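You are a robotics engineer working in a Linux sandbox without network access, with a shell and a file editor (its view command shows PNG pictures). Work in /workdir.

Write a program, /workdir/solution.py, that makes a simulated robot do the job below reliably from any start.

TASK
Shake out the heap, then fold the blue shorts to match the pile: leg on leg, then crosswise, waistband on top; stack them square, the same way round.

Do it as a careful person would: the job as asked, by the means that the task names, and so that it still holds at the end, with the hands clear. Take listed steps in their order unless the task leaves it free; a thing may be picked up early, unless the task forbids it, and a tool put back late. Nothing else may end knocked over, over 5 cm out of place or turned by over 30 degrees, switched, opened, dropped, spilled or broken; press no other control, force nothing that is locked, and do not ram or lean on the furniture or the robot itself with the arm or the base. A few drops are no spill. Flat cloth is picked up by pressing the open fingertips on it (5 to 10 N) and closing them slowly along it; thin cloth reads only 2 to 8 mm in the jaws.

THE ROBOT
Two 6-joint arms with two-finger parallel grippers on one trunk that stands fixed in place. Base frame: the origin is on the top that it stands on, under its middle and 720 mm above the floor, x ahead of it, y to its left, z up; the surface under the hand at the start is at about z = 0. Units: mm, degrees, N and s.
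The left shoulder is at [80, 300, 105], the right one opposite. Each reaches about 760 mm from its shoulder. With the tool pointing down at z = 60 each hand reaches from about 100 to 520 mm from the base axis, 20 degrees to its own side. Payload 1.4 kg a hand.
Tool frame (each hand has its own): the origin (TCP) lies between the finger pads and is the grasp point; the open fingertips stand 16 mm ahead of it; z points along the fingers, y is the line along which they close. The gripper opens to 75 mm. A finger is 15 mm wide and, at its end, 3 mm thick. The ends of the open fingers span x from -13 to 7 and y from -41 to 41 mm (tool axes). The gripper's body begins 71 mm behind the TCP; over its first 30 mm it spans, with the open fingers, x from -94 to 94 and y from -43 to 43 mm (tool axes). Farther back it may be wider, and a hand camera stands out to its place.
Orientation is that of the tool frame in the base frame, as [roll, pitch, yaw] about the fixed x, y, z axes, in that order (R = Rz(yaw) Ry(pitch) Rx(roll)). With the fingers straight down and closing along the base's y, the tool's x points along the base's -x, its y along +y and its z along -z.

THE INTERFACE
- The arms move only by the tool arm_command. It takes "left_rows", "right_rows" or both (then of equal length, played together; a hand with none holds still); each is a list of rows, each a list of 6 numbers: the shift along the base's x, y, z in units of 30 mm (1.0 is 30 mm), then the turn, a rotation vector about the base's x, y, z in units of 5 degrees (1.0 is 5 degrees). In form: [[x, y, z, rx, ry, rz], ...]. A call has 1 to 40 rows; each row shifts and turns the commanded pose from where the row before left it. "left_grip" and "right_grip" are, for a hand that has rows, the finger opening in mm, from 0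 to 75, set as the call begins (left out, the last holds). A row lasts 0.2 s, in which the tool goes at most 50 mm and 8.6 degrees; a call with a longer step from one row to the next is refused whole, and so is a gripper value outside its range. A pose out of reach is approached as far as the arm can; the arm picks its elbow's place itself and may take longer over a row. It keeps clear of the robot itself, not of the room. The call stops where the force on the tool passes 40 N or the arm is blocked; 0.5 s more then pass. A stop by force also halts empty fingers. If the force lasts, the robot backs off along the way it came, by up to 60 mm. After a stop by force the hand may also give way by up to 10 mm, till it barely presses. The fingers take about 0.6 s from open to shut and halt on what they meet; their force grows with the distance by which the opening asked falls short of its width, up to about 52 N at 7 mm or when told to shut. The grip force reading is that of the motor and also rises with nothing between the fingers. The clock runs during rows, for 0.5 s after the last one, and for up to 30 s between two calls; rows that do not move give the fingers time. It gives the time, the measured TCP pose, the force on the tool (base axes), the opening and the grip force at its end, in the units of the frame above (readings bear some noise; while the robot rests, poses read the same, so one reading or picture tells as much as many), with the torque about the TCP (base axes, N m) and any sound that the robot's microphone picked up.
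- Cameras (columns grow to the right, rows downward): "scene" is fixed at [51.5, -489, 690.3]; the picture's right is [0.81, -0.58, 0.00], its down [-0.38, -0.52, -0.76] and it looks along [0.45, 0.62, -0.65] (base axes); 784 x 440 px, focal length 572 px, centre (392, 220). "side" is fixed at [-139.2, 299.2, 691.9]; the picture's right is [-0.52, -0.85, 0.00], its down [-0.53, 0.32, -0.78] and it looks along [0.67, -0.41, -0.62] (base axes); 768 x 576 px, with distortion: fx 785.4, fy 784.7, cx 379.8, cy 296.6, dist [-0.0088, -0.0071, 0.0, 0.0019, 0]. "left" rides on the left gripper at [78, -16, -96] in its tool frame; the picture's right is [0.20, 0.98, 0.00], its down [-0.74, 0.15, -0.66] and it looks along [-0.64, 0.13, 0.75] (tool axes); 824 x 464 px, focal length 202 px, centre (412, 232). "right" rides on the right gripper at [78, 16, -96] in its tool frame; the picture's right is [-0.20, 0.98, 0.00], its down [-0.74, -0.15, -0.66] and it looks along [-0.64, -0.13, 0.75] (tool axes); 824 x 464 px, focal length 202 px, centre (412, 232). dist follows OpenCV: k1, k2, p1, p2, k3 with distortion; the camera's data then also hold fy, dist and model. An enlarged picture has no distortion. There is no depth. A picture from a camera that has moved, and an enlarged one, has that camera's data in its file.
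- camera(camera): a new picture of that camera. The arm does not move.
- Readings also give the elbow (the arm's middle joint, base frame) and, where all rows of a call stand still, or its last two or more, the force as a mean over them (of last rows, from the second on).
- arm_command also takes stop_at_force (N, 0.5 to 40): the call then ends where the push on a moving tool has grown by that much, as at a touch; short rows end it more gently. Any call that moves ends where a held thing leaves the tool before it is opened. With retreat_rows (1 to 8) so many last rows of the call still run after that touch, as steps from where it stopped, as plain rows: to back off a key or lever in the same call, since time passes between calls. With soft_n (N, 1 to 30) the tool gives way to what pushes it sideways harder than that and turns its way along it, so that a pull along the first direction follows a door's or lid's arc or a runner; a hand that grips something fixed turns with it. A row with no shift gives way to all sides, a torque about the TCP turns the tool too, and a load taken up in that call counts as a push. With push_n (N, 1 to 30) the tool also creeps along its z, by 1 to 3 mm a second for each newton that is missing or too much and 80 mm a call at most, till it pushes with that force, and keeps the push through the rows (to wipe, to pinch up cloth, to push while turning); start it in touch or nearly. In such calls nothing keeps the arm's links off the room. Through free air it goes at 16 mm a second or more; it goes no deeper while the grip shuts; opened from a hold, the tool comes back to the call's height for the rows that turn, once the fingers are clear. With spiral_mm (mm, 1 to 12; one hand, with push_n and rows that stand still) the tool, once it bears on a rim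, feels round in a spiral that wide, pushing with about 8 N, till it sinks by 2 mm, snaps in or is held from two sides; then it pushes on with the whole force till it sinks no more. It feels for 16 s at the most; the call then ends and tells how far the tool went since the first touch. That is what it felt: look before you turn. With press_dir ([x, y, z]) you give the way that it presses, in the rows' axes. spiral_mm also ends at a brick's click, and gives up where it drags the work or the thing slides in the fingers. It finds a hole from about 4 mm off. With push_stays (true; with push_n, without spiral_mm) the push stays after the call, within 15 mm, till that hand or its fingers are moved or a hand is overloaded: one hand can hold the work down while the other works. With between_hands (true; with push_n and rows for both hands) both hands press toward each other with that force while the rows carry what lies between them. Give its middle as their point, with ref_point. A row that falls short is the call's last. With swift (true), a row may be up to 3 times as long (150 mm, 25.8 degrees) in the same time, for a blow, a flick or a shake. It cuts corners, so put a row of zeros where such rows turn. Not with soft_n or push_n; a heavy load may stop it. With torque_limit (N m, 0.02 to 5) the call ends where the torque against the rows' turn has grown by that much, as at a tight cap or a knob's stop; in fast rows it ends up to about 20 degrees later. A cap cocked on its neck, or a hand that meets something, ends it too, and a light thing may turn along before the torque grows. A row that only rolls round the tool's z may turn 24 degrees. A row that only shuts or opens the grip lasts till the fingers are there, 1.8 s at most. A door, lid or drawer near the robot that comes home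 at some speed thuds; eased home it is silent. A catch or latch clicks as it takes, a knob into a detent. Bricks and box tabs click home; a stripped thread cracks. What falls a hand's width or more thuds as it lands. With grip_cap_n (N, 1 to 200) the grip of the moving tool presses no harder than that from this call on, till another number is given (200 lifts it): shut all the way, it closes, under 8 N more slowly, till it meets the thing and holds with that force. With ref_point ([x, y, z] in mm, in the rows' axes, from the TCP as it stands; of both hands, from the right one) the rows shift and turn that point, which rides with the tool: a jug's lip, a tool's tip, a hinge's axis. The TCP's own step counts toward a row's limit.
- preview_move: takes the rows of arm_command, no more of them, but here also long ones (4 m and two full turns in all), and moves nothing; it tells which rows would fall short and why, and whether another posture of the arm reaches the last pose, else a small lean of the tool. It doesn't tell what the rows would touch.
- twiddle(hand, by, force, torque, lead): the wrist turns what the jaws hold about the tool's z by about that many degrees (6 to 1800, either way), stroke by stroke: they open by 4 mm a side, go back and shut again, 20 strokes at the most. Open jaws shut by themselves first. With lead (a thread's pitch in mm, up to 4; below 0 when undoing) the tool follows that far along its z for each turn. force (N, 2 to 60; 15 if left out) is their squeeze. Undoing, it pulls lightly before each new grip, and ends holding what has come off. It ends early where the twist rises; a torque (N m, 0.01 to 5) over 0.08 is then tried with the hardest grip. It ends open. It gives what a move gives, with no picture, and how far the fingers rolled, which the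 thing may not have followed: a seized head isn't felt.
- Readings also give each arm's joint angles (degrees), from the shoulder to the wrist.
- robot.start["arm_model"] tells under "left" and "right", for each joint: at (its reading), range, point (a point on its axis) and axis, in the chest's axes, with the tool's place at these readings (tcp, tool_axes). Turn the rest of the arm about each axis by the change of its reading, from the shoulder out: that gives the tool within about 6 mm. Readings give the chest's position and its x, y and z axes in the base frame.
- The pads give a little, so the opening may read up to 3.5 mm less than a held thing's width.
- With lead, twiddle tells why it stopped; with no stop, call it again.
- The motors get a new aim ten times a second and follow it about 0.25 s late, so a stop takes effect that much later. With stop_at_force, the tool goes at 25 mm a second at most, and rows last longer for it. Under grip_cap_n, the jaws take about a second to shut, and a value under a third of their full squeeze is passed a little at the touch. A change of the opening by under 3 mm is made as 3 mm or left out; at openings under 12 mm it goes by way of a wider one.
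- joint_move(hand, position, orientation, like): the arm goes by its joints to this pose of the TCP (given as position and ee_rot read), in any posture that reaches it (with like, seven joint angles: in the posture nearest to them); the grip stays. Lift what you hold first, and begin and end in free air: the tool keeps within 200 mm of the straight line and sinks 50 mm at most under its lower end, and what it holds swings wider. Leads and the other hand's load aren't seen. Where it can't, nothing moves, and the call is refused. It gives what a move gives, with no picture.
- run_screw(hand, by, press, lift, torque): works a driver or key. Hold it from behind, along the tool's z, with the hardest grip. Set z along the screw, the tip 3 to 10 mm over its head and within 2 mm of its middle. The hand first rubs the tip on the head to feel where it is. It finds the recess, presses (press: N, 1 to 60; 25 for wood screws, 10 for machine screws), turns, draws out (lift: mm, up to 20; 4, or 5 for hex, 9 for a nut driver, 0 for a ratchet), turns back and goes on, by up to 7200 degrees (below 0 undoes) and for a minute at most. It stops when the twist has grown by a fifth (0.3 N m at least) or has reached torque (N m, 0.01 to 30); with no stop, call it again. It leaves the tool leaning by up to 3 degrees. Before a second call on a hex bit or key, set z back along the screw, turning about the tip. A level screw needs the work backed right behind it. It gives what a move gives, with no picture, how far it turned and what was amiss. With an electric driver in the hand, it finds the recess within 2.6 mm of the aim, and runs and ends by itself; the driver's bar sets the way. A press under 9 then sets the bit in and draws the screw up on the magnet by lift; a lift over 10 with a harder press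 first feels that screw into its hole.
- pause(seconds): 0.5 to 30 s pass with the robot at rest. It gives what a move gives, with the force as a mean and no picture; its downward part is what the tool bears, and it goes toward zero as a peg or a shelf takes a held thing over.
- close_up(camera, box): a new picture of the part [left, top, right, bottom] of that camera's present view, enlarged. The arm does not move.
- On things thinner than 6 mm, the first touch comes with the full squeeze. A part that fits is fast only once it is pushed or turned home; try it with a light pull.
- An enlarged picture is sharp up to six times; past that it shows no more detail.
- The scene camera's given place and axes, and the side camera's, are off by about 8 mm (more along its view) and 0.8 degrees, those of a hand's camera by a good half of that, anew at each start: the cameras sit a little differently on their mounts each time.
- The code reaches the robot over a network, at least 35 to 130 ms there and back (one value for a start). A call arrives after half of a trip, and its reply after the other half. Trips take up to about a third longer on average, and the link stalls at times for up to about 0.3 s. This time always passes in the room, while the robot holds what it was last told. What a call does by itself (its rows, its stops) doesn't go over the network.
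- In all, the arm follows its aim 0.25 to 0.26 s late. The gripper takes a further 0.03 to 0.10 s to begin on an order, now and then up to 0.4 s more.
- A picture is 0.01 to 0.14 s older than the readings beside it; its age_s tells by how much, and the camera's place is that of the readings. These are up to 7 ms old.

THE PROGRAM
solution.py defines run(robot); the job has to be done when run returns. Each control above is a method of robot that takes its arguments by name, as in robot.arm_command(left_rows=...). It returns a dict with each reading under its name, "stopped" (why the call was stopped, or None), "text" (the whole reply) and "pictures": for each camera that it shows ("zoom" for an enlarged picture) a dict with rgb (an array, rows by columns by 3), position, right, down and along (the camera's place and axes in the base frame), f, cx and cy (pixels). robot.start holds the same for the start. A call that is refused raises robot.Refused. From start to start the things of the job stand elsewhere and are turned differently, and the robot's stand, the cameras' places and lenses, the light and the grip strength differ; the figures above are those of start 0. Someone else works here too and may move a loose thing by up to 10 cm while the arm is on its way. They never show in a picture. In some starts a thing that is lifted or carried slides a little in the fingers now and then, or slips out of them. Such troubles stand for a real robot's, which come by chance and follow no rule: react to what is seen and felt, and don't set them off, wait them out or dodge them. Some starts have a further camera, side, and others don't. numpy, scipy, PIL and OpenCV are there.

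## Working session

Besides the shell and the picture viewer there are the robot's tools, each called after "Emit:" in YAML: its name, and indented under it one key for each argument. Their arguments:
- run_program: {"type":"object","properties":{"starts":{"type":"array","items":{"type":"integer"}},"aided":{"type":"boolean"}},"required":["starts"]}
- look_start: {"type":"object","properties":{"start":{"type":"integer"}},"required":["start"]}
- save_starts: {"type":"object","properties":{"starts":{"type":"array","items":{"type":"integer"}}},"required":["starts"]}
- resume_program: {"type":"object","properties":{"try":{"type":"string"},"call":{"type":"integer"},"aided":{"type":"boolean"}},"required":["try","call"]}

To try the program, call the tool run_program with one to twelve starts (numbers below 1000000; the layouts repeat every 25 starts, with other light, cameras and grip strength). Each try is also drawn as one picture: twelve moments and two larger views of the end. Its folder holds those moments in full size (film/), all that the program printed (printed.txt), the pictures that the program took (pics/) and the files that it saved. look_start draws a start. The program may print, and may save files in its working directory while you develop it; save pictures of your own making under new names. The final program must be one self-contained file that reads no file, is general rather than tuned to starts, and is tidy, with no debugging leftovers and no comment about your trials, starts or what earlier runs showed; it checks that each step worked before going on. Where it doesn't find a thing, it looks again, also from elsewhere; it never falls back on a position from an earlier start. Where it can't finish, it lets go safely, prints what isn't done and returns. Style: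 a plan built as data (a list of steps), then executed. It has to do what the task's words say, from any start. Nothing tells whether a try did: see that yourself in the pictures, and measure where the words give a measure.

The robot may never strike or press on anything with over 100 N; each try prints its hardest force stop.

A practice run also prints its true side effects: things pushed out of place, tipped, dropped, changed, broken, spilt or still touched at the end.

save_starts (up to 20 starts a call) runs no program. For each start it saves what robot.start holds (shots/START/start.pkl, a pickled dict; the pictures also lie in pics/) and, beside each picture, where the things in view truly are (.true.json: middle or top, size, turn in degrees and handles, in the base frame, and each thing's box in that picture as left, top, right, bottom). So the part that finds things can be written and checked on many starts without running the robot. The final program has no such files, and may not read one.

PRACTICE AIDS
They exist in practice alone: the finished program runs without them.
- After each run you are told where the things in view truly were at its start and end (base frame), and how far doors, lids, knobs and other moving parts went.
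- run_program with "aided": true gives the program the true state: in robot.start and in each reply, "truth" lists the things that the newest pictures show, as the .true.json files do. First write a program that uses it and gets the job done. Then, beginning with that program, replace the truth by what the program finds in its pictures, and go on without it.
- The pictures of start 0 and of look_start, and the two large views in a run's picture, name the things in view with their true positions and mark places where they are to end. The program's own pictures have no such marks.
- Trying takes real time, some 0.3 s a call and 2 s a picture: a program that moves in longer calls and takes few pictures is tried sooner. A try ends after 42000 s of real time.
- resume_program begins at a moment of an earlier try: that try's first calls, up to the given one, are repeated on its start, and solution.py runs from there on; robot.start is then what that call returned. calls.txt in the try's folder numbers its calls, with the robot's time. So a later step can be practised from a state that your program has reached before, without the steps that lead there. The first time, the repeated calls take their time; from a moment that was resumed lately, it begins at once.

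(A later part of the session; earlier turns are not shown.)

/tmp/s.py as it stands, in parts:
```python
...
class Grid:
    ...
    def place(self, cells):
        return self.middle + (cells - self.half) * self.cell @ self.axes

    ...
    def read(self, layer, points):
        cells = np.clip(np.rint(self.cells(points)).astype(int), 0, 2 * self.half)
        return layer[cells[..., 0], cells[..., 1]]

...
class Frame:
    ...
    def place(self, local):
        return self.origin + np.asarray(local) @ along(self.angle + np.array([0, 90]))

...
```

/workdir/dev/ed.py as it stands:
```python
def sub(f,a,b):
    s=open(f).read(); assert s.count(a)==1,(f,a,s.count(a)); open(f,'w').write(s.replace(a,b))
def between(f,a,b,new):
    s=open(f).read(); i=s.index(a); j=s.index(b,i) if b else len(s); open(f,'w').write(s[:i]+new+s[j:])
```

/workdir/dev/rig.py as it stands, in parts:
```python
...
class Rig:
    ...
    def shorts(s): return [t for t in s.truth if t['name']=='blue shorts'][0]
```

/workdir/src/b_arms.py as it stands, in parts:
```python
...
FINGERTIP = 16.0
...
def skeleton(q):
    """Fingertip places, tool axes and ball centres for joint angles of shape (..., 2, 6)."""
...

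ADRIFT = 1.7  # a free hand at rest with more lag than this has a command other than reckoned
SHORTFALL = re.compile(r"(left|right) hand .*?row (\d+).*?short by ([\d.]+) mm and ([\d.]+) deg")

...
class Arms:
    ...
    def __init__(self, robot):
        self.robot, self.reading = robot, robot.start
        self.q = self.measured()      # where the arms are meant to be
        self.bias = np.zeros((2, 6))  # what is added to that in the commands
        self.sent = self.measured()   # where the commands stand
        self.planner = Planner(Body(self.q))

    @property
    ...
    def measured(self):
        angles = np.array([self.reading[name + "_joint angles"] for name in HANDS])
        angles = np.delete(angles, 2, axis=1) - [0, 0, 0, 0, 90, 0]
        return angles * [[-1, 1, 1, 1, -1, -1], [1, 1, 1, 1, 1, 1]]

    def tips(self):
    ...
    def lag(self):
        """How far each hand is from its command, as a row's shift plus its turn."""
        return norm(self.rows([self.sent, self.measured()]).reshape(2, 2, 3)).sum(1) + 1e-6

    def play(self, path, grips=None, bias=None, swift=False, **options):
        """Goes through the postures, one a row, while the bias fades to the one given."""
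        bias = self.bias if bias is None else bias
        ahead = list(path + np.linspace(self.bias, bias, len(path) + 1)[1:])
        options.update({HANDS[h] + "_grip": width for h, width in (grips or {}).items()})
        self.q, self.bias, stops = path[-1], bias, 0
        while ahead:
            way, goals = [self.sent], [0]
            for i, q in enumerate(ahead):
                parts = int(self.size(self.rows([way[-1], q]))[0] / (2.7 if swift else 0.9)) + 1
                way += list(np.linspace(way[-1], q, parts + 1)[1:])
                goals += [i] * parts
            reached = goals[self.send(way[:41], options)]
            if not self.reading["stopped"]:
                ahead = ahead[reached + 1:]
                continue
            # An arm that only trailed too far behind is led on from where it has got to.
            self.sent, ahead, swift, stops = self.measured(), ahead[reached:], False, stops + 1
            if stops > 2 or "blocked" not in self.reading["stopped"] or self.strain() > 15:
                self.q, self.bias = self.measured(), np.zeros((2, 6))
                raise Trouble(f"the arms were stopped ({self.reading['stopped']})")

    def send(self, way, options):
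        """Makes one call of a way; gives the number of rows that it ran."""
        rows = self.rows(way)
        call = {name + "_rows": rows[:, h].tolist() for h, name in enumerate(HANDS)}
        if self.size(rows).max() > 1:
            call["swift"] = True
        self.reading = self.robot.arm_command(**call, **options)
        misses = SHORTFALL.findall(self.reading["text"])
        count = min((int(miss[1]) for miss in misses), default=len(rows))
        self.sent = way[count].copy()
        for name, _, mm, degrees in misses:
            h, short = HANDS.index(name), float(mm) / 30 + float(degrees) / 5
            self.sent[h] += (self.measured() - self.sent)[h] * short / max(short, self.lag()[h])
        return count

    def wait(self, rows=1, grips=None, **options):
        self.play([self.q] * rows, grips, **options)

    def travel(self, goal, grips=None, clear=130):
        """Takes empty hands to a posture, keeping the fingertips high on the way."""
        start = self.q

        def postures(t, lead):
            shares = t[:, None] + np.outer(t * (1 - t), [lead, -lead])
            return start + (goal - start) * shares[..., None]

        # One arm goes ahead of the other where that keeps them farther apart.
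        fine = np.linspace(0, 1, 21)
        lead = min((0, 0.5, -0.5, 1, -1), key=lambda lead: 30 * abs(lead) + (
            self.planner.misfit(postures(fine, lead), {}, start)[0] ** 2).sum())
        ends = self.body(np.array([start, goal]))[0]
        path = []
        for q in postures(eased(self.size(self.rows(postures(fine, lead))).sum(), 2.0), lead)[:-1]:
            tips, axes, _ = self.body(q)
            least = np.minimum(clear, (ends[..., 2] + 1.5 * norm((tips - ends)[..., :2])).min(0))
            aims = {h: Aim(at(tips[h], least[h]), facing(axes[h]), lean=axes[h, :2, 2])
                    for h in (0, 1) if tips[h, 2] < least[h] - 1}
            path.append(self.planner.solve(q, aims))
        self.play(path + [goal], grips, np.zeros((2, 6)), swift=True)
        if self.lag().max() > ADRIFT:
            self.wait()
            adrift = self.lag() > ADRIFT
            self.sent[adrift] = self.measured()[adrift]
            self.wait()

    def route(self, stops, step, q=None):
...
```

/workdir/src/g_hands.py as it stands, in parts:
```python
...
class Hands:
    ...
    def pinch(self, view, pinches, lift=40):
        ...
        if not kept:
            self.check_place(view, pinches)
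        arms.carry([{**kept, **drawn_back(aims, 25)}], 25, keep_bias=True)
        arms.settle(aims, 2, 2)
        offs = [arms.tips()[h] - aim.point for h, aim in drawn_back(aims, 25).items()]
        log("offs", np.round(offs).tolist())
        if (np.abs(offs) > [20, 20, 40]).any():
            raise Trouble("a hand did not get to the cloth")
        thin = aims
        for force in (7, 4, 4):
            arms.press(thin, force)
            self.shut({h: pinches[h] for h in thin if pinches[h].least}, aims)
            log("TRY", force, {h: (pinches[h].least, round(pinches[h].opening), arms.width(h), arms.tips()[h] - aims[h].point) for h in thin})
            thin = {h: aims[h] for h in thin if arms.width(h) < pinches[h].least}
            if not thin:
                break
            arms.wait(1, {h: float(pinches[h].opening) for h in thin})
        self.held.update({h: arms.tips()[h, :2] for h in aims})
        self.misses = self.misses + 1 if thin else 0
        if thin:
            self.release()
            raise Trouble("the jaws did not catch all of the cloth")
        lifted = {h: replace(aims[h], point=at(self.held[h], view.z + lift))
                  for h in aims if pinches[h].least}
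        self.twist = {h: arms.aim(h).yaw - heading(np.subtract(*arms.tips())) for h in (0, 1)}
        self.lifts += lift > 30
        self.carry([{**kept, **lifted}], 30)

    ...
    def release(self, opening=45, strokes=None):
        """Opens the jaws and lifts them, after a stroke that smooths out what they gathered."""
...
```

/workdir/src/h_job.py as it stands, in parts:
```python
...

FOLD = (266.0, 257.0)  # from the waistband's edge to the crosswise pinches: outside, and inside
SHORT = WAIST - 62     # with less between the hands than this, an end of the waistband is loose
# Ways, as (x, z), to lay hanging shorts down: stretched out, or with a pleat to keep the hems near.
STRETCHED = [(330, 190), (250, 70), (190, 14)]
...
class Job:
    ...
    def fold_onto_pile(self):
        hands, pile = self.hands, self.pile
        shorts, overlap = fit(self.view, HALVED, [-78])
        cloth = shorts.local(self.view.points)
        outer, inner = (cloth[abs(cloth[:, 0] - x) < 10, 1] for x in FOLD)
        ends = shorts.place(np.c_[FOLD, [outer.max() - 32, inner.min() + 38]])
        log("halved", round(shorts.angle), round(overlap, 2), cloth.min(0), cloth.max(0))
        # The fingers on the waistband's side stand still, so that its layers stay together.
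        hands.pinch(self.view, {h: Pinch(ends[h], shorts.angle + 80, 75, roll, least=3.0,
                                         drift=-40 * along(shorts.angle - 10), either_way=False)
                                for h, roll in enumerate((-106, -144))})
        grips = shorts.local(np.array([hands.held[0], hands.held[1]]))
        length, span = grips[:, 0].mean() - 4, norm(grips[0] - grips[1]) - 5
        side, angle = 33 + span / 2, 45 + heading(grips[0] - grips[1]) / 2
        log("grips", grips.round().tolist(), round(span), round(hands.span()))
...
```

```bash
cd /workdir; cat src/c_pics.py src/e_eyes.py src/f_shapes.py
```

```text
# ---------------------------------------------------------------------------- pictures

def blueness(rgb):
    rgb = rgb.astype(np.float32) + 8
    return np.log(2 * rgb[..., 2] / (rgb[..., 0] + rgb[..., 1]))


def blurred(layer, cells):
    return cv2.GaussianBlur(layer.astype(np.float32), (0, 0), cells)


def disc(radius):
    size = 2 * int(round(radius)) + 1
    return cv2.getStructuringElement(cv2.MORPH_ELLIPSE, (size, size))


def grown(mask, radius):
    """A mask grown by so many cells, or shrunk if they are fewer than none."""
    change = cv2.dilate if radius > 0 else cv2.erode
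    return change(mask.astype(np.uint8), disc(abs(radius))) > 0


class Grid:
    """Square cells on the table around a middle; rows run along the heading given."""

    def __init__(self, middle, half, cell, angle=0.0):
        self.middle, self.cell = np.asarray(middle, float)[:2], cell
        self.axes = np.array([along(angle), along(angle + 90)])
        self.half = (np.ones(2) * half / cell).astype(int)
        self.shape = tuple(2 * self.half + 1)
        self.points = self.place(np.stack(np.indices(self.shape), -1))

    def place(self, cells):
        return self.middle + (cells - self.half) * self.cell @ self.axes

    def cells(self, points):
        return (np.asarray(points)[..., :2] - self.middle) @ self.axes.T / self.cell + self.half

    def raised(self, z):
        return np.dstack([self.points, np.zeros(self.shape) + z])

    def read(self, layer, points):
        cells = np.clip(np.rint(self.cells(points)).astype(int), 0, 2 * self.half)
        return layer[cells[..., 0], cells[..., 1]]

    def outline(self, mask):
        """Points 2 mm apart, anticlockwise round the largest patch."""
        found, _ = cv2.findContours(mask.astype(np.uint8), cv2.RETR_EXTERNAL, cv2.CHAIN_APPROX_NONE)
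        line = self.place(max(found, key=cv2.contourArea)[:, 0, ::-1])
        line = (np.roll(line, 1, 0) + 2 * line + np.roll(line, -1, 0)) / 4
        way = np.r_[0, np.cumsum(norm(np.diff(line, axis=0)))]
        return np.stack([np.interp(np.arange(0, way[-1], 2), way, v) for v in line.T], 1)


class Picture:
    """A picture from a hand's camera, with that camera's place, axes (as columns) and lens."""

    def __init__(self, data, h, q, home):
        self.h, self.q, self.home = h, q, home
        self.rgb = np.ascontiguousarray(data["rgb"], np.uint8)
        self.place = np.array(data["position"], float)
        self.axes = np.array([data["right"], data["down"], data["along"]], float).T
        self.focus, self.centre = data["f"], np.array([data["cx"], data["cy"]], float)
        blue, red = blueness(self.rgb[::4, ::4]).ravel(), self.rgb[::4, ::4, 0].ravel()
        warm = blue <= max(-0.12, blue.min())
        wood = warm & (red >= np.percentile(red[warm], 75))
        self.wood_blue, self.wood_red = np.median(blue[wood]), np.median(red[wood])
        tips, axes, balls = skeleton(q)
        self.mount = (self.place - tips[h]) @ axes[h], axes[h].T @ self.axes
        self.errors = np.zeros(12)
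        self.clear = np.ones(self.rgb.shape[:2], np.uint8)  # 0 where an arm is in the way
        for ball in [*balls[h, :4], *balls[1 - h, :9]]:
            depth = (ball - self.place) @ self.axes[:, 2]
            if depth > 80:
                middle = tuple(int(v) for v in self.pixels(ball))
                cv2.circle(self.clear, middle, int(self.focus * 55 / depth), 0, -1)

    def camera(self, errors):
        """The camera's place and axes, given the errors of six joints, its seat and its turn."""
        tips, axes, _ = Body(self.home, errors[..., None, :6])(self.q)
        tip, tool = tips[..., self.h, :], axes[..., self.h, :, :]
        turn = Rotation.from_rotvec(errors[..., 9:], degrees=True).as_matrix()
        seat = (tool * (self.mount[0] + errors[..., None, 6:9])).sum(-1)
        return tip + seat, tool @ turn @ self.mount[1]

    def corrected(self, errors):
        self.errors, (self.place, self.axes) = errors, self.camera(errors)
        return self

    def pixels(self, points):
        seen = (points - self.place) @ self.axes
        return self.centre + self.focus * seen[..., :2] / np.maximum(seen[..., 2:], 1e-2)

    def rays(self, pixels):
        """Directions in the camera's own axes."""
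        flat = (pixels - self.centre) / self.focus
        return unit(np.concatenate([flat, np.ones_like(flat[..., :1])], -1))

    def sample(self, points):
        """The colours in which points appear, and which of them are in view."""
        uv = self.pixels(points).astype(np.float32)
        inside = cv2.remap(self.clear, uv, None, cv2.INTER_NEAREST) > 0
        return cv2.remap(self.rgb, uv, None, cv2.INTER_LINEAR, None, cv2.BORDER_REPLICATE), inside

    def sort(self, points):
        """1 where points appear on blue cloth, -1 where on wood, 0 where hidden or unseen."""
        rgb, inside = self.sample(points)
        rgb = cv2.GaussianBlur(rgb, (0, 0), 0.7)
        blue = blueness(rgb) - self.wood_blue
        cloth = grown(grown(blue > 0.43, -1), 2) & (blue > 0.3)
        wood = grown((blue < 0.15) & (rgb[..., 0] > 0.42 * self.wood_red), 1) & ~cloth
        return (1.0 * cloth - wood).astype(np.float32) * inside

    def lines(self, points):
        """How much a raster of points, 1 mm apart, looks like thin dark lines on the cloth."""
        shade = blurred(np.log(self.sample(points)[0][..., 1:].sum(-1) + 10), 1)
        dark = cv2.morphologyEx(shade, cv2.MORPH_BLACKHAT, disc(4))
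        return np.minimum(dark, 0.1) * grown(self.sort(points) > 0, -3)


class View:
    """Cloth at one height, as from above: it is where no picture shows wood."""

    def __init__(self, grid, pictures, z=3.0, barred=False):
        self.grid, self.pictures, self.z = grid, pictures, z
        self.open = ~(np.zeros(grid.shape, bool) | barred)
        votes = np.array([picture.sort(grid.raised(z)) for picture in pictures])
        self.sorts = np.where(votes.min(0) < 0, -1, votes.max(0)).astype(np.float32)
        blue = grown(grown((self.sorts > 0) & self.open, -2), 2)
        count, labels, stats, _ = cv2.connectedComponentsWithStats(blue.astype(np.uint8))
        if count < 2 or stats[1:, 4].max() * grid.cell ** 2 < 8000:
            raise Trouble("no blue cloth is in view")
        self.cloth = grown(labels == 1 + stats[1:, 4].argmax(), 2) & (self.sorts > 0)
        self.points = grid.points[self.cloth]
        self.area = len(self.points) * grid.cell ** 2
        self.outline = grid.outline(self.cloth)

    def bends(self):
        """For each point of the outline, the heading out of the cloth and the angle it makes."""
        before, after = (heading(np.roll(self.outline, k, 0) - self.outline) for k in (11, -11))
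        angles = (before - after) % 360
        return after + angles / 2 + 180, angles

    def corners(self):
        """Tip and outward direction of each corner of the outline."""
        headings, angles = self.bends()
        sharpest = np.min([np.roll(angles, k) for k in range(-9, 10)], 0)
        free = self.grid.read(grown(self.sorts < 0, 5), self.outline)
        return [(self.outline[i], along(headings[i]))
                for i in np.flatnonzero((angles <= sharpest) & (angles < 135) & free)]

    def lines(self, grid):
        return np.max([picture.lines(grid.raised(self.z)) for picture in self.pictures], 0)

    def creases(self, points):
        """How strongly the cloth's colour changes at these points, as at an edge or a fold."""
        low, high = points.reshape(-1, 2).min(0), points.reshape(-1, 2).max(0)
        fine = Grid((low + high) / 2, (high - low) / 2 + 10, 1.0)
        layers = []
        for picture in self.pictures:
            rgb, seen = picture.sample(fine.raised(self.z))
            shade = blurred(np.log(rgb[..., 1:].sum(-1) + 10), 1)
            change = cv2.morphologyEx(shade, cv2.MORPH_GRADIENT, disc(2))
            layers.append(change * grown(seen, -4))
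        return fine.read(np.max(layers, 0), points)


# ---------------------------------------------------------------------------- looking

# Postures from which the hands' cameras look down on the table; the first sees its middle best.
LOOKS = np.array([[[-24, -21, 53, 83, -4, -87], [-26, 5, 61, 82, -54, 93]],
                  [[26, 5, 61, 82, 54, -93], [24, -21, 53, 83, 4, 87]],
                  [[66, -17, 90, 83, 36, -108], [-70, -10, 80, 83, -36, 105]]], float)


class Eyes:
    """Takes pictures, and brings them all into one frame."""

    def __init__(self, robot, arms):
        self.robot, self.arms, self.marks, self.errors = robot, arms, [], np.zeros((2, 12))

    def take(self, h):
        data = self.robot.camera(camera=HANDS[h])["pictures"][HANDS[h]]
        picture = Picture(data, h, self.arms.measured(), self.arms.body.home)
        return picture.corrected(self.errors[h].copy())

    def enlarged(self, picture, points):
        """A sharper picture of these points, from a camera that has not moved since."""
        uv, size = picture.pixels(points), np.array(picture.rgb.shape[1::-1])
        low = np.clip(uv.min(0) - 15, 0, size - 60)
        high = np.clip(uv.max(0) + 15, low + 60, size)
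        data = self.robot.close_up(camera=HANDS[picture.h], box=[int(v) for v in (*low, *high)])
        large = Picture(data["pictures"]["zoom"], picture.h, picture.q, picture.home)
        large.place, large.axes, large.wood_blue = picture.place, picture.axes, picture.wood_blue
        return large

    def pose(self, looks, hands):
        goal = self.arms.q.copy()
        goal[list(hands)] = looks[list(hands)]
        self.arms.travel(goal, dict.fromkeys(hands, 75))
        self.arms.wait()
        return [self.take(h) for h in hands]

    def survey(self):
        pictures = [picture for looks in LOOKS[::-1] for picture in self.pose(looks, (0, 1))]
        self.errors[:, 6:9] = [mount_error(pictures[h::2]) for h in (0, 1)]
        self.marks = [Landmarks(p.corrected(self.errors[p.h].copy())) for p in pictures]
        self.errors += true_up(self.marks, lasting=LASTING)
        self.arms.planner.body = Body(self.arms.body.home, self.errors[:, :6])
        return pictures

    def look(self, looks, hands=(0, 1)):
        pictures = self.pose(looks, hands)
        true_up([Landmarks(picture) for picture in pictures], self.marks)
        return pictures


def bared(picture, view, point):
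    """The area around a point where a view had cloth and a newer picture shows wood."""
    grid = view.grid
    inside = grown(view.cloth, -7) & (norm(grid.points - point) < 180)
    cv2.fillPoly(picture.clear, [GRIPPER_OUTLINE], 0)
    return (picture.sort(grid.raised(view.z))[inside] < 0).sum() * grid.cell ** 2


# ---------------------------------------------------------------------------- the shorts' shapes

WAIST = 370.0  # the width of the flat waistband
# Outlines from the middle of the waistband: along the centre fold, then to the left of it.
HALVED = np.array([[0, 0], [290, 0], [470, 40], [470, 285], [275, 268], [45, 192], [0, 190]])
FOLDED = np.array([[0, 0], [268, 0], [268, 266], [70, 286], [70, 205], [45, 192], [0, 190]])
MIDDLE = np.array([136, 145])  # of the folded shorts


@dataclass
class Frame:
    origin: np.ndarray
    angle: float

    def place(self, local):
        return self.origin + np.asarray(local) @ along(self.angle + np.array([0, 90]))

    def local(self, points):
        return (points[..., :2] - self.origin) @ along(self.angle + np.array([0, 90])).T


def filled(grid, polygon):
    cells = np.rint(grid.cells(polygon)[:, ::-1] * 16).astype(np.int32)
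    return cv2.fillPoly(np.zeros(grid.shape, np.uint8), [cells], 1, shift=4) > 0


def fit(view, shape, angles=range(0, 360, 30)):
    """The frame that lays a shape on the cloth of a view, and the share that they overlap."""
    moments = cv2.moments(np.float32(shape))
    middle = np.array([moments["m10"], moments["m01"]]) / moments["m00"]
    sides = np.roll(shape, -1, 0) - shape
    normals, fits = along(heading(sides) - 90), []
    outline = view.outline[view.grid.read(grown(view.open, -3), view.outline)]
    for angle in angles:
        frame = Frame(view.points.mean(0) - Frame(0, angle).place(middle), angle)
        for scale in (60, 40, 30, 20, 15, 10, 7, 5, 5, 5):
            line = frame.local(outline[::3])
            t = np.clip(((line[:, None] - shape) * sides).sum(-1) / norm(sides) ** 2, 0, 1)
            gaps = norm(line[:, None] - shape - t[..., None] * sides)
            normal, weight = normals[gaps.argmin(1)], 1 / (1 + (gaps.min(1) / scale) ** 2)
            off = ((line - shape[gaps.argmin(1)]) * normal).sum(1)
            slope = np.c_[normal, line[:, 0] * normal[:, 1] - line[:, 1] * normal[:, 0]]
            step = np.linalg.lstsq(slope * weight[:, None], off * weight, rcond=None)[0]
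            frame = Frame(frame.place(step[:2]), wrap(frame.angle + np.degrees(step[2])))
        mask = filled(view.grid, frame.place(shape)) & view.open
        fits.append((frame, (mask & view.cloth).sum() / (mask | view.cloth).sum()))
    return max(fits, key=lambda pair: pair[1])


def depths(line):
    """How far inside its hull each point of an outline lies."""
    hull = cv2.convexHull(np.float32(line))
    return np.array([cv2.pointPolygonTest(hull, tuple(p), True) for p in line])


def heap_holds(view):
    """The corner that juts farthest out of a heap, and the tip of the next pleat on its left.

    Each is given as a point of the outline and the direction out of the heap there.
    """
    depth, found = depths(view.outline), []
    for tip, outward in view.corners():
        order = (norm(view.outline - tip).argmin() - np.arange(len(depth))) % len(depth)
        notches = depth[order] - depth[order[0]]
        pleat = view.outline[np.roll(order, -notches[:35].argmax())]
        bulge = pleat[:50] @ along(heading(pleat[50] - pleat[0]) + 90)
        edge = pleat[:50][bulge > bulge.max() - 2].mean(0)
        forth = along(heading(pleat[47] - pleat[34]) + 90)
        found.append((min(notches[:35].max(), notches[-35:].max()), (tip, outward), (edge, forth)))
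    if not found:
        raise Trouble("the heap shows no corner")
    return max(found, key=lambda holds: holds[0])[1:]


def waistband(view):
    """For each point of the outline, whether the waistband's two seams run along inside it."""
    line = view.outline
    tangents = heading(np.roll(line, -8, 0) - np.roll(line, 8, 0))[::3, None] + [-12, -6, 0, 6, 12]
    depth, aside = np.mgrid[2:62, -16:17:2][..., None]
    patches = (line[::3, None, None, None] + depth * along(tangents + 90)[:, :, None, None]
               + aside * along(tangents)[:, :, None, None])
    points = np.insert(patches, 2, 10, axis=-1).reshape(len(tangents), -1, 3)
    clearness = 0
    for picture in view.pictures:
        rgb, seen = picture.sample(points)
        shade = np.log(rgb[..., 1:].sum(-1) + 10).reshape(patches.shape[:-1]).mean(-1)
        blue = seen & (blueness(rgb) - picture.wood_blue > 0.3)
        blue = blue.reshape(patches.shape[:-1]).all(-1)
        outer, inner = shade[..., :-6], shade[..., 6:]
        seam = np.minimum(outer, inner) - shade[..., 3:-3] - 0.3 * abs(outer - inner)
        faint = np.max([(seam * blue[..., :-6])[..., k:k - 22] for k in range(8)], 0)
        clearness = np.maximum(clearness, np.minimum(seam[..., 22:], 2 * faint).max((1, 2)))
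    smooth = np.median([np.roll(clearness, k) for k in range(-2, 3)], 0)
    return np.repeat(smooth > 0.025, 3)[:len(line)]


def waistband_ends(view, near):
    """Both ends of the waistband as far as it shows, best near a point; and the way it runs there.

    Seen from outside the cloth, the first is its left end, and it runs to the right.
    """
    line = view.outline
    found = np.flatnonzero(waistband(view))
    if len(found) < 15:
        raise Trouble("the waistband does not show")
    gaps = np.diff(found, append=found[0] + len(line))
    found = np.unwrap(np.roll(found, -1 - gaps.argmax()), period=len(line)).astype(int)
    found = found[0] + (found - found[0]) % len(line)
    pieces = np.split(found, 1 + np.flatnonzero(np.diff(found) > 7))
    found = np.concatenate([p for p in pieces if 4 * len(p) > max(map(len, pieces))])
    stretches = np.split(found, 1 + np.flatnonzero(np.diff(found) > 30))
    best = max(stretches, key=lambda s: 4 * len(s) - norm(line[s % len(line)] - near).min())
    ends = []
    for last, way in ((best[0], -1), (best[-1], 1)):
        beyond = line[(last + way * np.arange(-20, 22)) % len(line)]
        outward = heading(beyond[18] - beyond[0])
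        tip = beyond[15:][(beyond[15:] @ along(outward - 50 * way)).argmax()]
        ends.append((tip, outward + 90 * (1 - way)))
    return ends


def waist_corners(view, frame):
    """The left and the right end of the waistband, in a frame along the legs."""
    line = frame.local(view.outline)
    near = line[:, 0] < line[:, 0].min() + 75
    sharpness = np.clip(180 - view.bends()[1], 0, 100)[near, None]
    return view.outline[near][(line[near] @ [[-1, -1], [1.15, -0.9]] + sharpness / 5).argmax(0)]


def waist_middle(view, left, right):
    """The middle of the waistband's edge.

    As far as an end of the waistband may be tucked in, the centre seam tells where its middle is.
    """
    waist = Frame((left + right) / 2, heading(left - right) - 90)
    line = waist.local(view.outline)
    line = line[line[:, 0] < 70]
    sides = np.arange(-70, 71)
    edge = np.c_[line[abs(line[:, 1:] - sides).argmin(0), 0], sides]
    grid = Grid(waist.place([90, 0]), 100, 1.0, waist.angle)
    ways = np.arange(8, 80, 2)[:, None, None] * along(np.arange(-12, 13)) + [42, 0]
    seams = grid.read(view.lines(grid), waist.place(edge[:, None, None] + ways))
    clearness = np.percentile(seams, 30, axis=1).max(1)
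    best = (np.sqrt(clearness) / (1 + (sides / 50) ** 2)).argmax()
    tucked = max(0, int(WAIST - norm(left - right)) // 2)
    return waist.place(edge[np.clip(best, 70 - tucked, 70 + tucked)])


def inner_hem_corners(view, frame, join):
    """The left and the right leg's corner at the gap between them, in a frame along the legs.

    Where no gap shows, both are the end of the clearest crease near the side that join gives.
    """
    line = frame.local(view.outline)
    hems = (line[:, 0] > 280) & (abs(line[:, 1]) < 80)
    if not hems.any():
        raise Trouble("the legs do not lie out")
    gap = np.roll(line, -(depths(line) * hems).argmax(), 0)
    left, right = gap[:120], gap[-120:]
    left, right = left[(left @ [1, -0.8]).argmax()], right[(right @ [1, 0.8]).argmax()]
    if min(left[0], right[0]) > gap[0, 0] + 60:
        return left, right
    ends = line[hems]
    ways = np.arange(10, 80, 2)[:, None, None] * along(np.arange(156, 205, 2))
    seams = view.creases(frame.place(ends[:, None, None] + ways))
    clearness = np.percentile(seams, 35, axis=1).max(1) / (1 + ((ends[:, 1] - join) / 40) ** 2)
    return (ends[clearness.argmax()],) * 2


def leg_widths(view, frame, join):
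    """How wide the left and the right leg lie at their hems."""
    left, right = inner_hem_corners(view, frame, join)
    line = frame.local(view.outline)
    sides = line[line[:, 0] > min(left[0], right[0]) - 50, 1]
    return sides.max() - left[1], right[1] - sides.min()
```

```bash
cd /workdir; cat solution.py | head -50; cat dev/mock.py | head -120; cat dev/wrapper.py; cat dev/mk.sh
```

```text
import sys; sys.path.insert(0,'/workdir/dev')
from core import *
def run(robot):
    a=Arms(robot)
    def show(k): print(k,a.reading['time_s'],(a.measured()-a.q).round(1).tolist(),a.lag().round(2))
    def jm(h):
        tips,axes,_=skeleton(a.q)
        like=np.insert(a.q[h]*[[-1,1,1,1,-1,-1],[1]*6][h]+[0,0,0,0,90,0],2,0)
        a.reading=robot.joint_move(hand=HANDS[h],position=(tips[h]-16*axes[h][:,2]).tolist(),orientation=Rotation.from_matrix(axes[h]).as_euler('xyz',degrees=True).tolist(),like=like.tolist())
        print(a.reading['stopped'],a.reading['text'][:150].replace('\n','|')); a.sent[h]=a.q[h]
    for k in (0,1,2):
        a.travel(LOOKS[k]); a.wait(); show('travel')
        for h in (0,1): jm(h); show('jm')
        a.wait(); show('wait')
    a.travel(LOOKS[0])
    a.reading=robot.arm_command(left_rows=[[0.3,0,-0.7,0,1.2,0]],right_rows=[[0,0.5,0.5,1,0,0]]); show('drift')
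    for h in (0,1): jm(h); show('jm')
    a.travel(LOOKS[1]); a.wait(); show('travel')
    a.travel(PARKED); a.wait(); show('parked')
    for h in (0,1): jm(h); show('jm')
import sys,os,pickle,json,glob,numpy as np; sys.path.insert(0,'/workdir/dev')
from kin import Kin,Rot
import core
class Refused(Exception): pass
class Mock:
    Refused=Refused
    def __init__(s,n):
        s.start=pickle.load(open(f'/workdir/shots/{n}/start.pkl','rb')); s.k={h:Kin(h) for h in core.HANDS}; s.t=0; s.w={h:75 for h in core.HANDS}
        s.p={h:(np.array(s.start[h+'_position']),Rot.from_euler('xyz',s.start[h+'_ee_rot'],degrees=True).as_matrix()) for h in core.HANDS}
        s.truth=s.start['truth']=sum([json.load(open(f))['things'] for f in glob.glob(f'/workdir/shots/{n}/pics/*.true.json')],[]); s.pl=core.Planner(core.Body(core.PARKED))
    def q(s): return np.array([s.k[h].ik(*s.p[h]) for h in core.HANDS])
    def reading(s,text=''):
        r=dict(time_s=round(s.t,1),stopped=None,text=text)
        for h,q,sg in zip(core.HANDS,s.q(),(-1,1)):
            r.update({h+'_position':list(s.p[h][0]),h+'_wrist_force':[0,0,0],h+'_gripper_force':50,h+'_grip_width':s.w[h],h+'_joint angles':[sg*q[0],q[1],0,q[2],q[3],90+sg*q[4],sg*q[5]]})
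        return r
    def arm_command(s,**kw):
        worst=0; jump=0; assert len(kw['left_rows'])<=40
        for rows in zip(kw['left_rows'],kw['right_rows']):
            q0=s.q()
            for h,row in zip(core.HANDS,np.array(rows)):
                f=3 if kw.get('swift') else 1; assert np.linalg.norm(row[:3])*30<=50*f and np.linalg.norm(row[3:])*5<=8.6*f
                s.p[h]=(s.p[h][0]+row[:3]*30,Rot.from_rotvec(row[3:]*5,degrees=True).as_matrix()@s.p[h][1]); s.w[h]=max(4,kw.get(h+'_grip',s.w[h]))
            s.t+=.2; os.environ.get("V") and s.pl.cost(s.q(),{})[0]>60 and min(s.p[h][0][2] for h in s.p)>0 and print(round(s.t,1),round(s.pl.cost(s.q(),{})[0]),s.q().round().tolist(),[s.p[h][0].round().tolist() for h in s.p]); worst=max(worst,s.pl.cost(s.q(),{})[0]*(min(s.p[h][0][2] for h in s.p)>0)); jump=max(jump,abs(s.q()-q0).max())
        s.t+=.6
        return s.reading(f'fault {worst:.1f} jump {jump:.0f} q {s.q().round().astype(int).tolist()}')
    def camera(s,camera):
        p=dict(s.start['pictures'][camera])
        if camera in core.HANDS:
            R0=Rot.from_euler('xyz',s.start[camera+'_ee_rot'],degrees=True).as_matrix(); P,R=s.p[camera]; D=R@R0.T
            p['position']=P+D@(np.array(p['position'])-s.start[camera+'_position'])
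            for k in('right','down','along'): p[k]=D@p[k]
        return dict(pictures={camera:p},truth=s.truth)
    def close_up(s,camera,box): return dict(pictures={'zoom':s.camera(camera)['pictures'][camera]},truth=s.truth)
if __name__=='__main__':
    os.environ['START']=sys.argv[1]; os.makedirs('/tmp/mock',exist_ok=True); os.chdir('/tmp/mock'); open('log.txt','w')
    sys.path.insert(0,'/workdir'); import solution; solution.run(Mock(int(sys.argv[1])%25))
import sys; sys.path.insert(0,'/workdir/dev')
from exp import *
def run(robot):
    carry_out(Exp(robot),PLAN,(Trouble,robot.Refused))
for s in "$@"; do python3 dev/mock2.py $s; echo == $s; grep -v "camera\|shift\|pressed\|shut" /tmp/mock/log.txt | awk '/TROUBLE/{print;next} /^pinch/{if($2>6)print;next} {for(i=1;i<=NF;i++) if($i=="fault" && ($(i+1)>100 || $(i+3)>28)) print}' | sed 's/F\[0 0 0\]//g' | cut -c1-240; done
```

```bash
cd /workdir; ls runs | tail -30; d=$(ls -d runs/041_* | head -1); cat $d/printed.txt | head -40 | cut -c1-260; cat $d/calls.txt | cut -c1-250 | head -20
```

```text
038_start364
038_start365
038_start371
038_start373
039_start400
039_start401
039_start402
039_start403
039_start404
039_start405
039_start406
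039_start407
039_start408
039_start409
039_start410
039_start411
040_start375
040_start376
040_start377
040_start378
040_start379
040_start380
040_start400
040_start401
040_start404
040_start405
040_start409
040_start410
041_start380
041_start409
travel 3.7 [[1.9, 0.0, -0.2, -0.5, 1.5, 1.4], [0.0, 1.0, 1.1, -0.3, 1.1, -1.2]] [0.3 0.8]
None time_s: 4.5|left_position: [251.3, 179.6, 488.6]|left_ee_rot: [-114.4, 4.7, -112.2]|left_wrist_force: [1.0, 2.0, -0.1]|left_moment: [-0.04, -0.01, -0.
jm 4.5 [[1.0, 0.0, -0.1, -0.5, 1.3, 1.0], [0.0, 1.0, 1.0, -0.3, 1.1, -1.2]] [0.2 0.8]
None time_s: 5.3|left_position: [251.3, 179.5, 488.6]|left_ee_rot: [-114.4, 4.7, -112.2]|left_wrist_force: [0.5, 0.5, 0.3]|left_moment: [0.01, 0.0, -0.05]|
jm 5.3 [[0.9, 0.0, -0.1, -0.5, 1.3, 0.9], [0.1, 1.0, 1.0, -0.3, 1.1, -0.9]] [0.2 0.8]
wait 6.1 [[0.9, 0.0, -0.1, -0.5, 1.3, 0.9], [0.1, 1.0, 0.9, -0.3, 1.1, -0.7]] [0.2 0.8]
travel 9.0 [[-0.1, -0.6, 0.5, -0.2, -1.3, 0.8], [-1.6, -0.2, 0.0, -0.3, -1.9, -0.2]] [0.4 0.2]
None time_s: 9.8|left_position: [413.4, 294.9, 405.7]|left_ee_rot: [-135.3, -43.8, -97.0]|left_wrist_force: [-0.4, 0.2, -0.4]|left_moment: [0.02, 0.01, 0.0
jm 9.8 [[-0.1, -0.6, 0.5, -0.2, -1.3, 0.8], [-1.6, -0.2, 0.0, -0.3, -1.9, -0.2]] [0.4 0.2]
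None time_s: 10.6|left_position: [413.4, 294.9, 405.7]|left_ee_rot: [-135.3, -43.8, -97.0]|left_wrist_force: [-1.1, -1.3, -1.1]|left_moment: [0.03, 0.01, -
jm 10.6 [[-0.1, -0.6, 0.5, -0.2, -1.3, 0.8], [-0.4, 0.0, 0.0, -0.4, -1.1, -0.2]] [0.4 0.2]
wait 11.4 [[-0.1, -0.6, 0.5, -0.2, -1.3, 0.8], [-0.4, 0.0, 0.0, -0.4, -0.7, -0.2]] [0.4 0.2]
travel 14.7 [[-0.9, 0.7, -1.1, -0.3, 0.9, 0.3], [0.4, -1.3, 0.5, -1.0, 1.1, -0.5]] [0.6 0.6]
None time_s: 15.5|left_position: [284.8, 472.0, 329.2]|left_ee_rot: [-162.4, -40.3, -21.6]|left_wrist_force: [0.8, 0.7, 0.3]|left_moment: [0.02, -0.01, -0.
jm 15.5 [[-0.5, 0.7, -1.1, -0.2, 0.9, 0.3], [0.4, -1.3, 0.5, -1.0, 1.1, -0.5]] [0.5 0.6]
None time_s: 16.3|left_position: [284.8, 472.0, 329.1]|left_ee_rot: [-162.4, -40.3, -21.6]|left_wrist_force: [0.7, 0.5, 1.0]|left_moment: [0.02, 0.0, 0.03]
jm 16.3 [[-0.5, 0.7, -1.1, -0.2, 0.9, 0.3], [0.4, -0.6, 0.5, -0.9, 1.0, -0.5]] [0.5 0.4]
wait 17.1 [[-0.5, 0.7, -1.1, -0.2, 0.9, 0.3], [0.4, -0.6, 0.5, -0.9, 1.0, -0.5]] [0.5 0.4]
drift 20.4 [[3.9, 1.1, 1.7, 0.7, 3.6, -0.4], [1.5, -0.9, 1.0, -1.5, -1.1, 5.2]] [1.4 1.2]
None time_s: 21.2|left_position: [251.6, 177.5, 478.6]|left_ee_rot: [-117.1, 3.4, -112.1]|left_wrist_force: [-0.5, 1.4, -1.4]|left_moment: [-0.01, 0.06, -0
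jm 21.2 [[0.5, 0.4, 0.5, 1.2, 1.2, -0.6], [1.5, -0.9, 1.0, -2.3, -1.6, 6.5]] [0.7 1.4]
None time_s: 22.1|left_position: [250.1, 178.4, 481.6]|left_ee_rot: [-116.3, 3.6, -112.1]|left_wrist_force: [-0.2, -0.5, 0.9]|left_moment: [-0.04, 0.02, -0
jm 22.1 [[0.6, 0.0, 0.5, 0.7, 1.2, -0.3], [0.4, -0.8, 1.0, -1.8, -1.1, 2.0]] [0.5 0.5]
travel 24.8 [[0.0, -0.4, -0.8, 1.0, -1.0, 1.1], [0.0, 0.5, -0.2, -0.3, -0.6, 0.7]] [0.5 0.3]
parked 28.5 [[-0.7, 0.8, -0.8, 1.0, 0.5, -0.9], [0.9, -0.6, -0.8, 1.0, 0.9, 1.1]] [0.5 0.4]
None time_s: 29.3|left_position: [292.3, 428.1, 274.6]|left_ee_rot: [-179.0, 29.0, -149.6]|left_wrist_force: [1.7, 0.1, 1.6]|left_moment: [-0.03, -0.02, 0.
jm 29.3 [[-0.7, 0.8, -0.8, 1.0, 0.5, -0.9], [0.8, -0.6, -0.8, 1.0, 0.9, 1.1]] [0.5 0.4]
None time_s: 30.1|left_position: [292.2, 428.1, 274.6]|left_ee_rot: [-179.0, 29.0, -149.6]|left_wrist_force: [1.1, 0.0, 1.6]|left_moment: [-0.04, -0.01, 0.
jm 30.1 [[-0.7, 0.7, -0.8, 1.0, 0.5, -0.9], [0.5, -0.4, -0.7, 1.0, 0.7, 0.7]] [0.4 0.3]
1 2.9 s arm_command
2 3.7 s arm_command
3 4.5 s joint_move
4 5.3 s joint_move
5 6.1 s arm_command
6 8.2 s arm_command
7 9.0 s arm_command
8 9.8 s joint_move
9 10.6 s joint_move
10 11.4 s arm_command
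11 13.9 s arm_command
12 14.7 s arm_command
13 15.5 s joint_move
14 16.3 s joint_move
15 17.1 s arm_command
16 19.6 s arm_command
17 20.4 s arm_command
18 21.2 s joint_move
19 22.1 s joint_move
20 24.0 s arm_command
```

```bash
cd /workdir; cat > /tmp/e1.py <<'EOF'
import sys; sys.path.insert(0,'/workdir/dev')
from ed import *
f='src/b_arms.py'
sub(f,'''ADRIFT = 1.7  # a free hand at rest with more lag than this has a command other than reckoned
''','''SENSES = np.array([[-1, 1, 1, 1, -1, -1], [1, 1, 1, 1, 1, 1]])  # of the joints' readings
ZEROS = np.array([0, 0, 0, 0, 90, 0])
ADRIFT = 1.3  # a free hand with more lag than this has a command other than reckoned
''')
sub(f,'''        self.sent = self.measured()   # where the commands stand
''','''        self.sent = self.measured()   # where the commands stand
        self.unsure = set()           # the hands for which that is only a guess
''')
sub(f,'''        angles = np.delete(angles, 2, axis=1) - [0, 0, 0, 0, 90, 0]
        return angles * [[-1, 1, 1, 1, -1, -1], [1, 1, 1, 1, 1, 1]]
''','''        return (np.delete(angles, 2, axis=1) - ZEROS) * SENSES
''')
sub(f,'''            self.sent, ahead, swift, stops = self.measured(), ahead[reached:], False, stops + 1
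''','''            self.sent, self.unsure = self.measured(), {0, 1}
            ahead, swift, stops = ahead[reached:], False, stops + 1
''')
sub(f,'''            self.sent[h] += (self.measured() - self.sent)[h] * short / max(short, self.lag()[h])
        return count
''','''            self.sent[h] += (self.measured() - self.sent)[h] * short / max(short, self.lag()[h])
            self.unsure.add(h)
        return count

    def anchor(self, h):
        """Sets a free hand's command outright, as rows can only shift it."""
        tips, axes, _ = skeleton(self.q)
        try:
            self.reading = self.robot.joint_move(
                hand=HANDS[h], position=(tips[h] - FINGERTIP * axes[h, :, 2]).tolist(),
                orientation=Rotation.from_matrix(axes[h]).as_euler("xyz", degrees=True).tolist(),
                like=np.insert(self.q[h] * SENSES[h] + ZEROS, 2, 0).tolist())
        except self.robot.Refused:
            log("anchor refused")
            self.sent[h] = self.measured()[h]
            self.wait()
        else:
            self.sent[h] = self.q[h]
            self.unsure.discard(h)
        log("anchor", h, self.lag().round(2))
''')
sub(f,'''        if self.lag().max() > ADRIFT:
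            self.wait()
            adrift = self.lag() > ADRIFT
            self.sent[adrift] = self.measured()[adrift]
            self.wait()
''','''        for h in grips or ():
            if h in self.unsure or self.lag()[h] > ADRIFT:
                log("adrift", h, self.lag().round(2))
                self.anchor(h)
''')
f='src/g_hands.py'
sub(f,'''        thin = aims
        for force in (7, 4, 4):''','''        thin, hovering = aims, arms.bias
        for force in (7, 4, 4):''')
sub(f,'''        if thin:
            self.release()
''','''        if thin:
            arms.bias = hovering
            self.release()
''')
f='src/h_job.py'
sub(f,'''FOLD = (266.0, 257.0)  # from the waistband's edge to the crosswise pinches: outside, and inside
SHORT = WAIST - 62     # with less between the hands than this, an end of the waistband is loose
''','''FOLD = 261.5        # from the waistband's edge to the crosswise fold
SHORT = WAIST - 62  # with less between the hands than this, an end of the waistband is loose
''')
between(f,'''        outer, inner = (cloth[abs''','''        log("halved"''','''        across = cloth[abs(cloth[:, 0] - FOLD) < 10, 1]
        inner, outer = across.min(), across.max()
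        # A slant in the fold swings the hems outward, the more so the narrower the shorts lie.
        slant = np.clip(11 + 0.2 * (FOLDED[2, 1] + 2 - outer + inner), 6, 16)
        ends = shorts.place([[FOLD + slant, outer - 32 - 18 * min(hands.misses, 2)],
                             [FOLD - slant, inner + 38]])
''')
EOF
cat dev/ed.py; python3 /tmp/e1.py; grep -n "halved" -A16 src/h_job.py | sed -n 1,30p; cat dev/gr.py dev/rg.py
```

```text
def sub(f,a,b):
    s=open(f).read(); assert s.count(a)==1,(f,a,s.count(a)); open(f,'w').write(s.replace(a,b))
def between(f,a,b,new):
    s=open(f).read(); i=s.index(a); j=s.index(b,i) if b else len(s); open(f,'w').write(s[:i]+new+s[j:])
255:        log("halved", round(shorts.angle), round(overlap, 2), cloth.min(0), cloth.max(0))
256-        # The fingers on the waistband's side stand still, so that its layers stay together.
257-        hands.pinch(self.view, {h: Pinch(ends[h], shorts.angle + 80, 75, roll, least=3.0,
258-                                         drift=-40 * along(shorts.angle - 10), either_way=False)
259-                                for h, roll in enumerate((-106, -144))})
260-        grips = shorts.local(np.array([hands.held[0], hands.held[1]]))
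261-        length, span = grips[:, 0].mean() - 4, norm(grips[0] - grips[1]) - 5
262-        side, angle = 33 + span / 2, 45 + heading(grips[0] - grips[1]) / 2
263-        log("grips", grips.round().tolist(), round(span), round(hands.span()))
264-
265-        taut = span + 48  # slack between the hands would let the hems curl inward
266-
267-        def over_pile(ahead, z, aside=0, span=taut, lean=1.8):
268-            aims = hands.both(at(pile.place([ahead, side + aside]), z), span, pile.angle + angle)
269-            aims[0].lean = lean * along(pile.angle + 28)
270-            return aims
271-
import sys,glob,re,ast,numpy as np
for run in sys.argv[1:]:
  for d in sorted(glob.glob(f'runs/{run}_*')):
    try: L=open(d+'/log.txt').read().split('\n')
    except: continue
    H=[i for i,l in enumerate(L) if l.startswith('halved')]
    if not H: continue
    T=L[H[-1]:]; get=lambda k:next((l for l in T if l.startswith(k)),None)
    if not get('end'): continue
    aims=np.array([ast.literal_eval(p)[:2] for p in re.findall(r'\d: \(array\((\[.*?\])',get('pinch'))])
    w=re.findall(r'\(3.0, 75, ([\d.]+), array\(\[(.*?)\]',get('TRY'))
    Q=np.array(ast.literal_eval(re.search(r'quad (\[\[.*?\]\])',get('end'))[1])); P=np.array(ast.literal_eval(re.search(r'\[\[.*?\]\]',get('placed'))[0])).astype(int)
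    hang=re.search(r'L\[.*?w([\d.]+)/.*?w([\d.]+)/',next(l for l in T[T.index(get('span')):] if l.startswith('#')))
    print(d.split('/')[1].replace('_start',' '),'aim',round(np.linalg.norm(aims[0]-aims[1])),'w',[a for a,b in w],'slid',[round(float(b.split(',')[0])) for a,b in w],get('grips').replace('.0','').replace(' ','')[5:].split(']]')[0],get('grips').split()[-2:],'hang',get('span').split()[1],hang[1],hang[2],'P',P[:,1],'y',Q[:,1].min(),Q[:,1].max(),re.search(r'pile \[(.*?)\]',get('end'))[0])
import sys,glob,re,ast,numpy as np
np.set_printoptions(suppress=True,precision=0,linewidth=200)
def R(a): a=np.radians(a); return np.array([[np.cos(a),np.sin(a)],[-np.sin(a),np.cos(a)]])
def hd(v): return np.degrees(np.arctan2(v[1],v[0]))
rows=[]
for run in sys.argv[1:]:
  for d in sorted(glob.glob(f'runs/{run}_*')):
    try: L=open(d+'/log.txt').read().split('\n')
    except: continue
    H=[i for i,l in enumerate(L) if l.startswith('halved')]
    if not H: continue
    i=H[-1]; T=L[i:]; get=lambda k:next((l for l in T if l.startswith(k)),None)
    if not get('end') or not get('grips'): continue
    ang=float(T[0].split()[1]); lo,hi=[np.array(s.split(),float) for s in re.findall(r'\[(.*?)\]',T[0])]
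    tr=[l for l in L[:i] if 'close_up' in l or ' camera ' in l][-1]; C=np.array(ast.literal_eval(re.search(r'\((\[\[.*?\]\])',tr)[1]))[:,:2]
    aims=np.array([ast.literal_eval(p)[:2] for p in re.findall(r'\d: \(array\((\[.*?\])',get('pinch'))])
    off={}
    for l in T[:T.index(get('grips'))]:
        if l.startswith('TRY'): off.update({int(h):np.array(ast.literal_eval(p))[:2] for h,p in re.findall(r'(\d): \([^a]*array\((\[.*?\])',l)})
    G=np.array(ast.literal_eval(re.search(r'\[\[.*?\]\]',get('grips'))[0])); W=aims+np.array([off[0],off[1]])
    o=(W-G@R(ang)).mean(0); C=(C-o)@R(ang).T
    e=get('end'); E=np.array(ast.literal_eval(re.search(r'end (\[\[.*?\]\])',e)[1]))[:,:2]; Q=np.array(ast.literal_eval(re.search(r'quad (\[\[.*?\]\])',e)[1]))
    m=re.search(r'pile \[(.*?)\] (-?\d+)',e); pe=np.array(m[1].split(),float) if m else 0
    P=np.array(ast.literal_eval(re.search(r'\[\[.*?\]\]',get('placed'))[0]))+pe
    a,b=hd(G[0]-G[1]),hd(P[0]-P[1]); l=(C-G.mean(0))@R(a-90).T
    l[:2,0]=-l[:2,0]+40; M=l@R(b-90)+P.mean(0)
    print(d.split('/')[1][4:].replace('start',''),f"skew {90-a:4.1f} line {90-b:4.1f} hemY",C[:2,1],'hi',round(hi[1]),'n',C[4],'| pred hem',M[:2,1],'n',round(M[4,1]),'| got hem',E[:2,1],'n',E[4],'y',Q[:,1].min(),Q[:,1].max(),'| d',(E-M)[[0,1,4],1])
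    rows.append([M[:2,1].max(),Q[:,1].max(),M[4,1],E[4,1],Q[:,1].min(),90-a,90-b,hi[1]])
np.save('/tmp/rg.npy',rows)
```

```bash
cd /workdir; python3 dev/gr.py 035 037 038 040 2>&1 | cut -c1-150 | awk '{print $1,$2,$5,$6,$7,$8,$9,$10,$(NF-7),$(NF-6),$(NF-5),$(NF-4),$(NF-3)}' | head -50
```

```text
awk: cmd. line:1: (FILENAME=- FNR=1) fatal: attempt to access field -2
```

```bash
cd /workdir; python3 dev/gr.py 035 037 040 2>&1 | cut -c1-170 | head -40
```

```text
Traceback (most recent call last):
  File "/workdir/dev/gr.py", line 14, in <module>
    print(d.split('/')[1].replace('_start',' '),'aim',round(np.linalg.norm(aims[0]-aims[1])),'w',[a for a,b in w],'slid',[round(float(b.split(',')[0])) for a,b in w],get(
                                                                                                                                                                          
TypeError: 'NoneType' object is not subscriptable
```

```bash
cd /workdir; python3 - <<'EOF'
import glob,re
for run in ('034','035','037','040'):
  out=[]
  for d in sorted(glob.glob(f'runs/{run}_*')):
    try: L=open(d+'/log.txt').read().split('\n')
    except: continue
    H=[i for i,l in enumerate(L) if l.startswith('halved')]
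    if not H: continue
    T=L[H[-1]:]
    t=next((l for l in T if l.startswith('TRY')),None)
    if t: out.append(d.split('start')[1]+':'+'/'.join(re.findall(r'\([\d.]+, 75, ([\d.]+)',t)))
  print(run,' '.join(out))
EOF
```

```text
034 276:7.2/8.6 282:4.2/8.8 283:4.8/9.9 287:8.6/6.5 289:6.6/8.0 290:5.0/7.6 292:5.9/7.0 294:5.1/8.2 295:5.0/8.2 296:6.2/6.7 298:6.4/7.4
035 300:7.0/5.8 301:5.6/8.2 302:5.8/7.6 303:7.8/8.1 304:8.2/8.5 306:6.4/6.4 316:4.4/8.8 318:8.4/8.8 321:8.1/9.0 346:6.5/8.5
037 362:6.0/8.8 364:6.0/7.6 365:6.8/7.8 366:7.6/6.8 367:5.2/8.1 368:8.0/7.2 369:4.5/7.4 370:8.4/8.1 371:8.8/8.0 373:4.2/7.9 374:8.5/8.5
040 375:3.8/8.4 376:6.3/7.0 377:6.1/8.1 378:6.2/8.6 379:5.6/8.0 380:10.2/7.0 400:8.4/10.3 401:5.5/6.7 404:5.4/8.8 405:8.0/7.1 409:8.2/7.8 410:8.8/8.5
```

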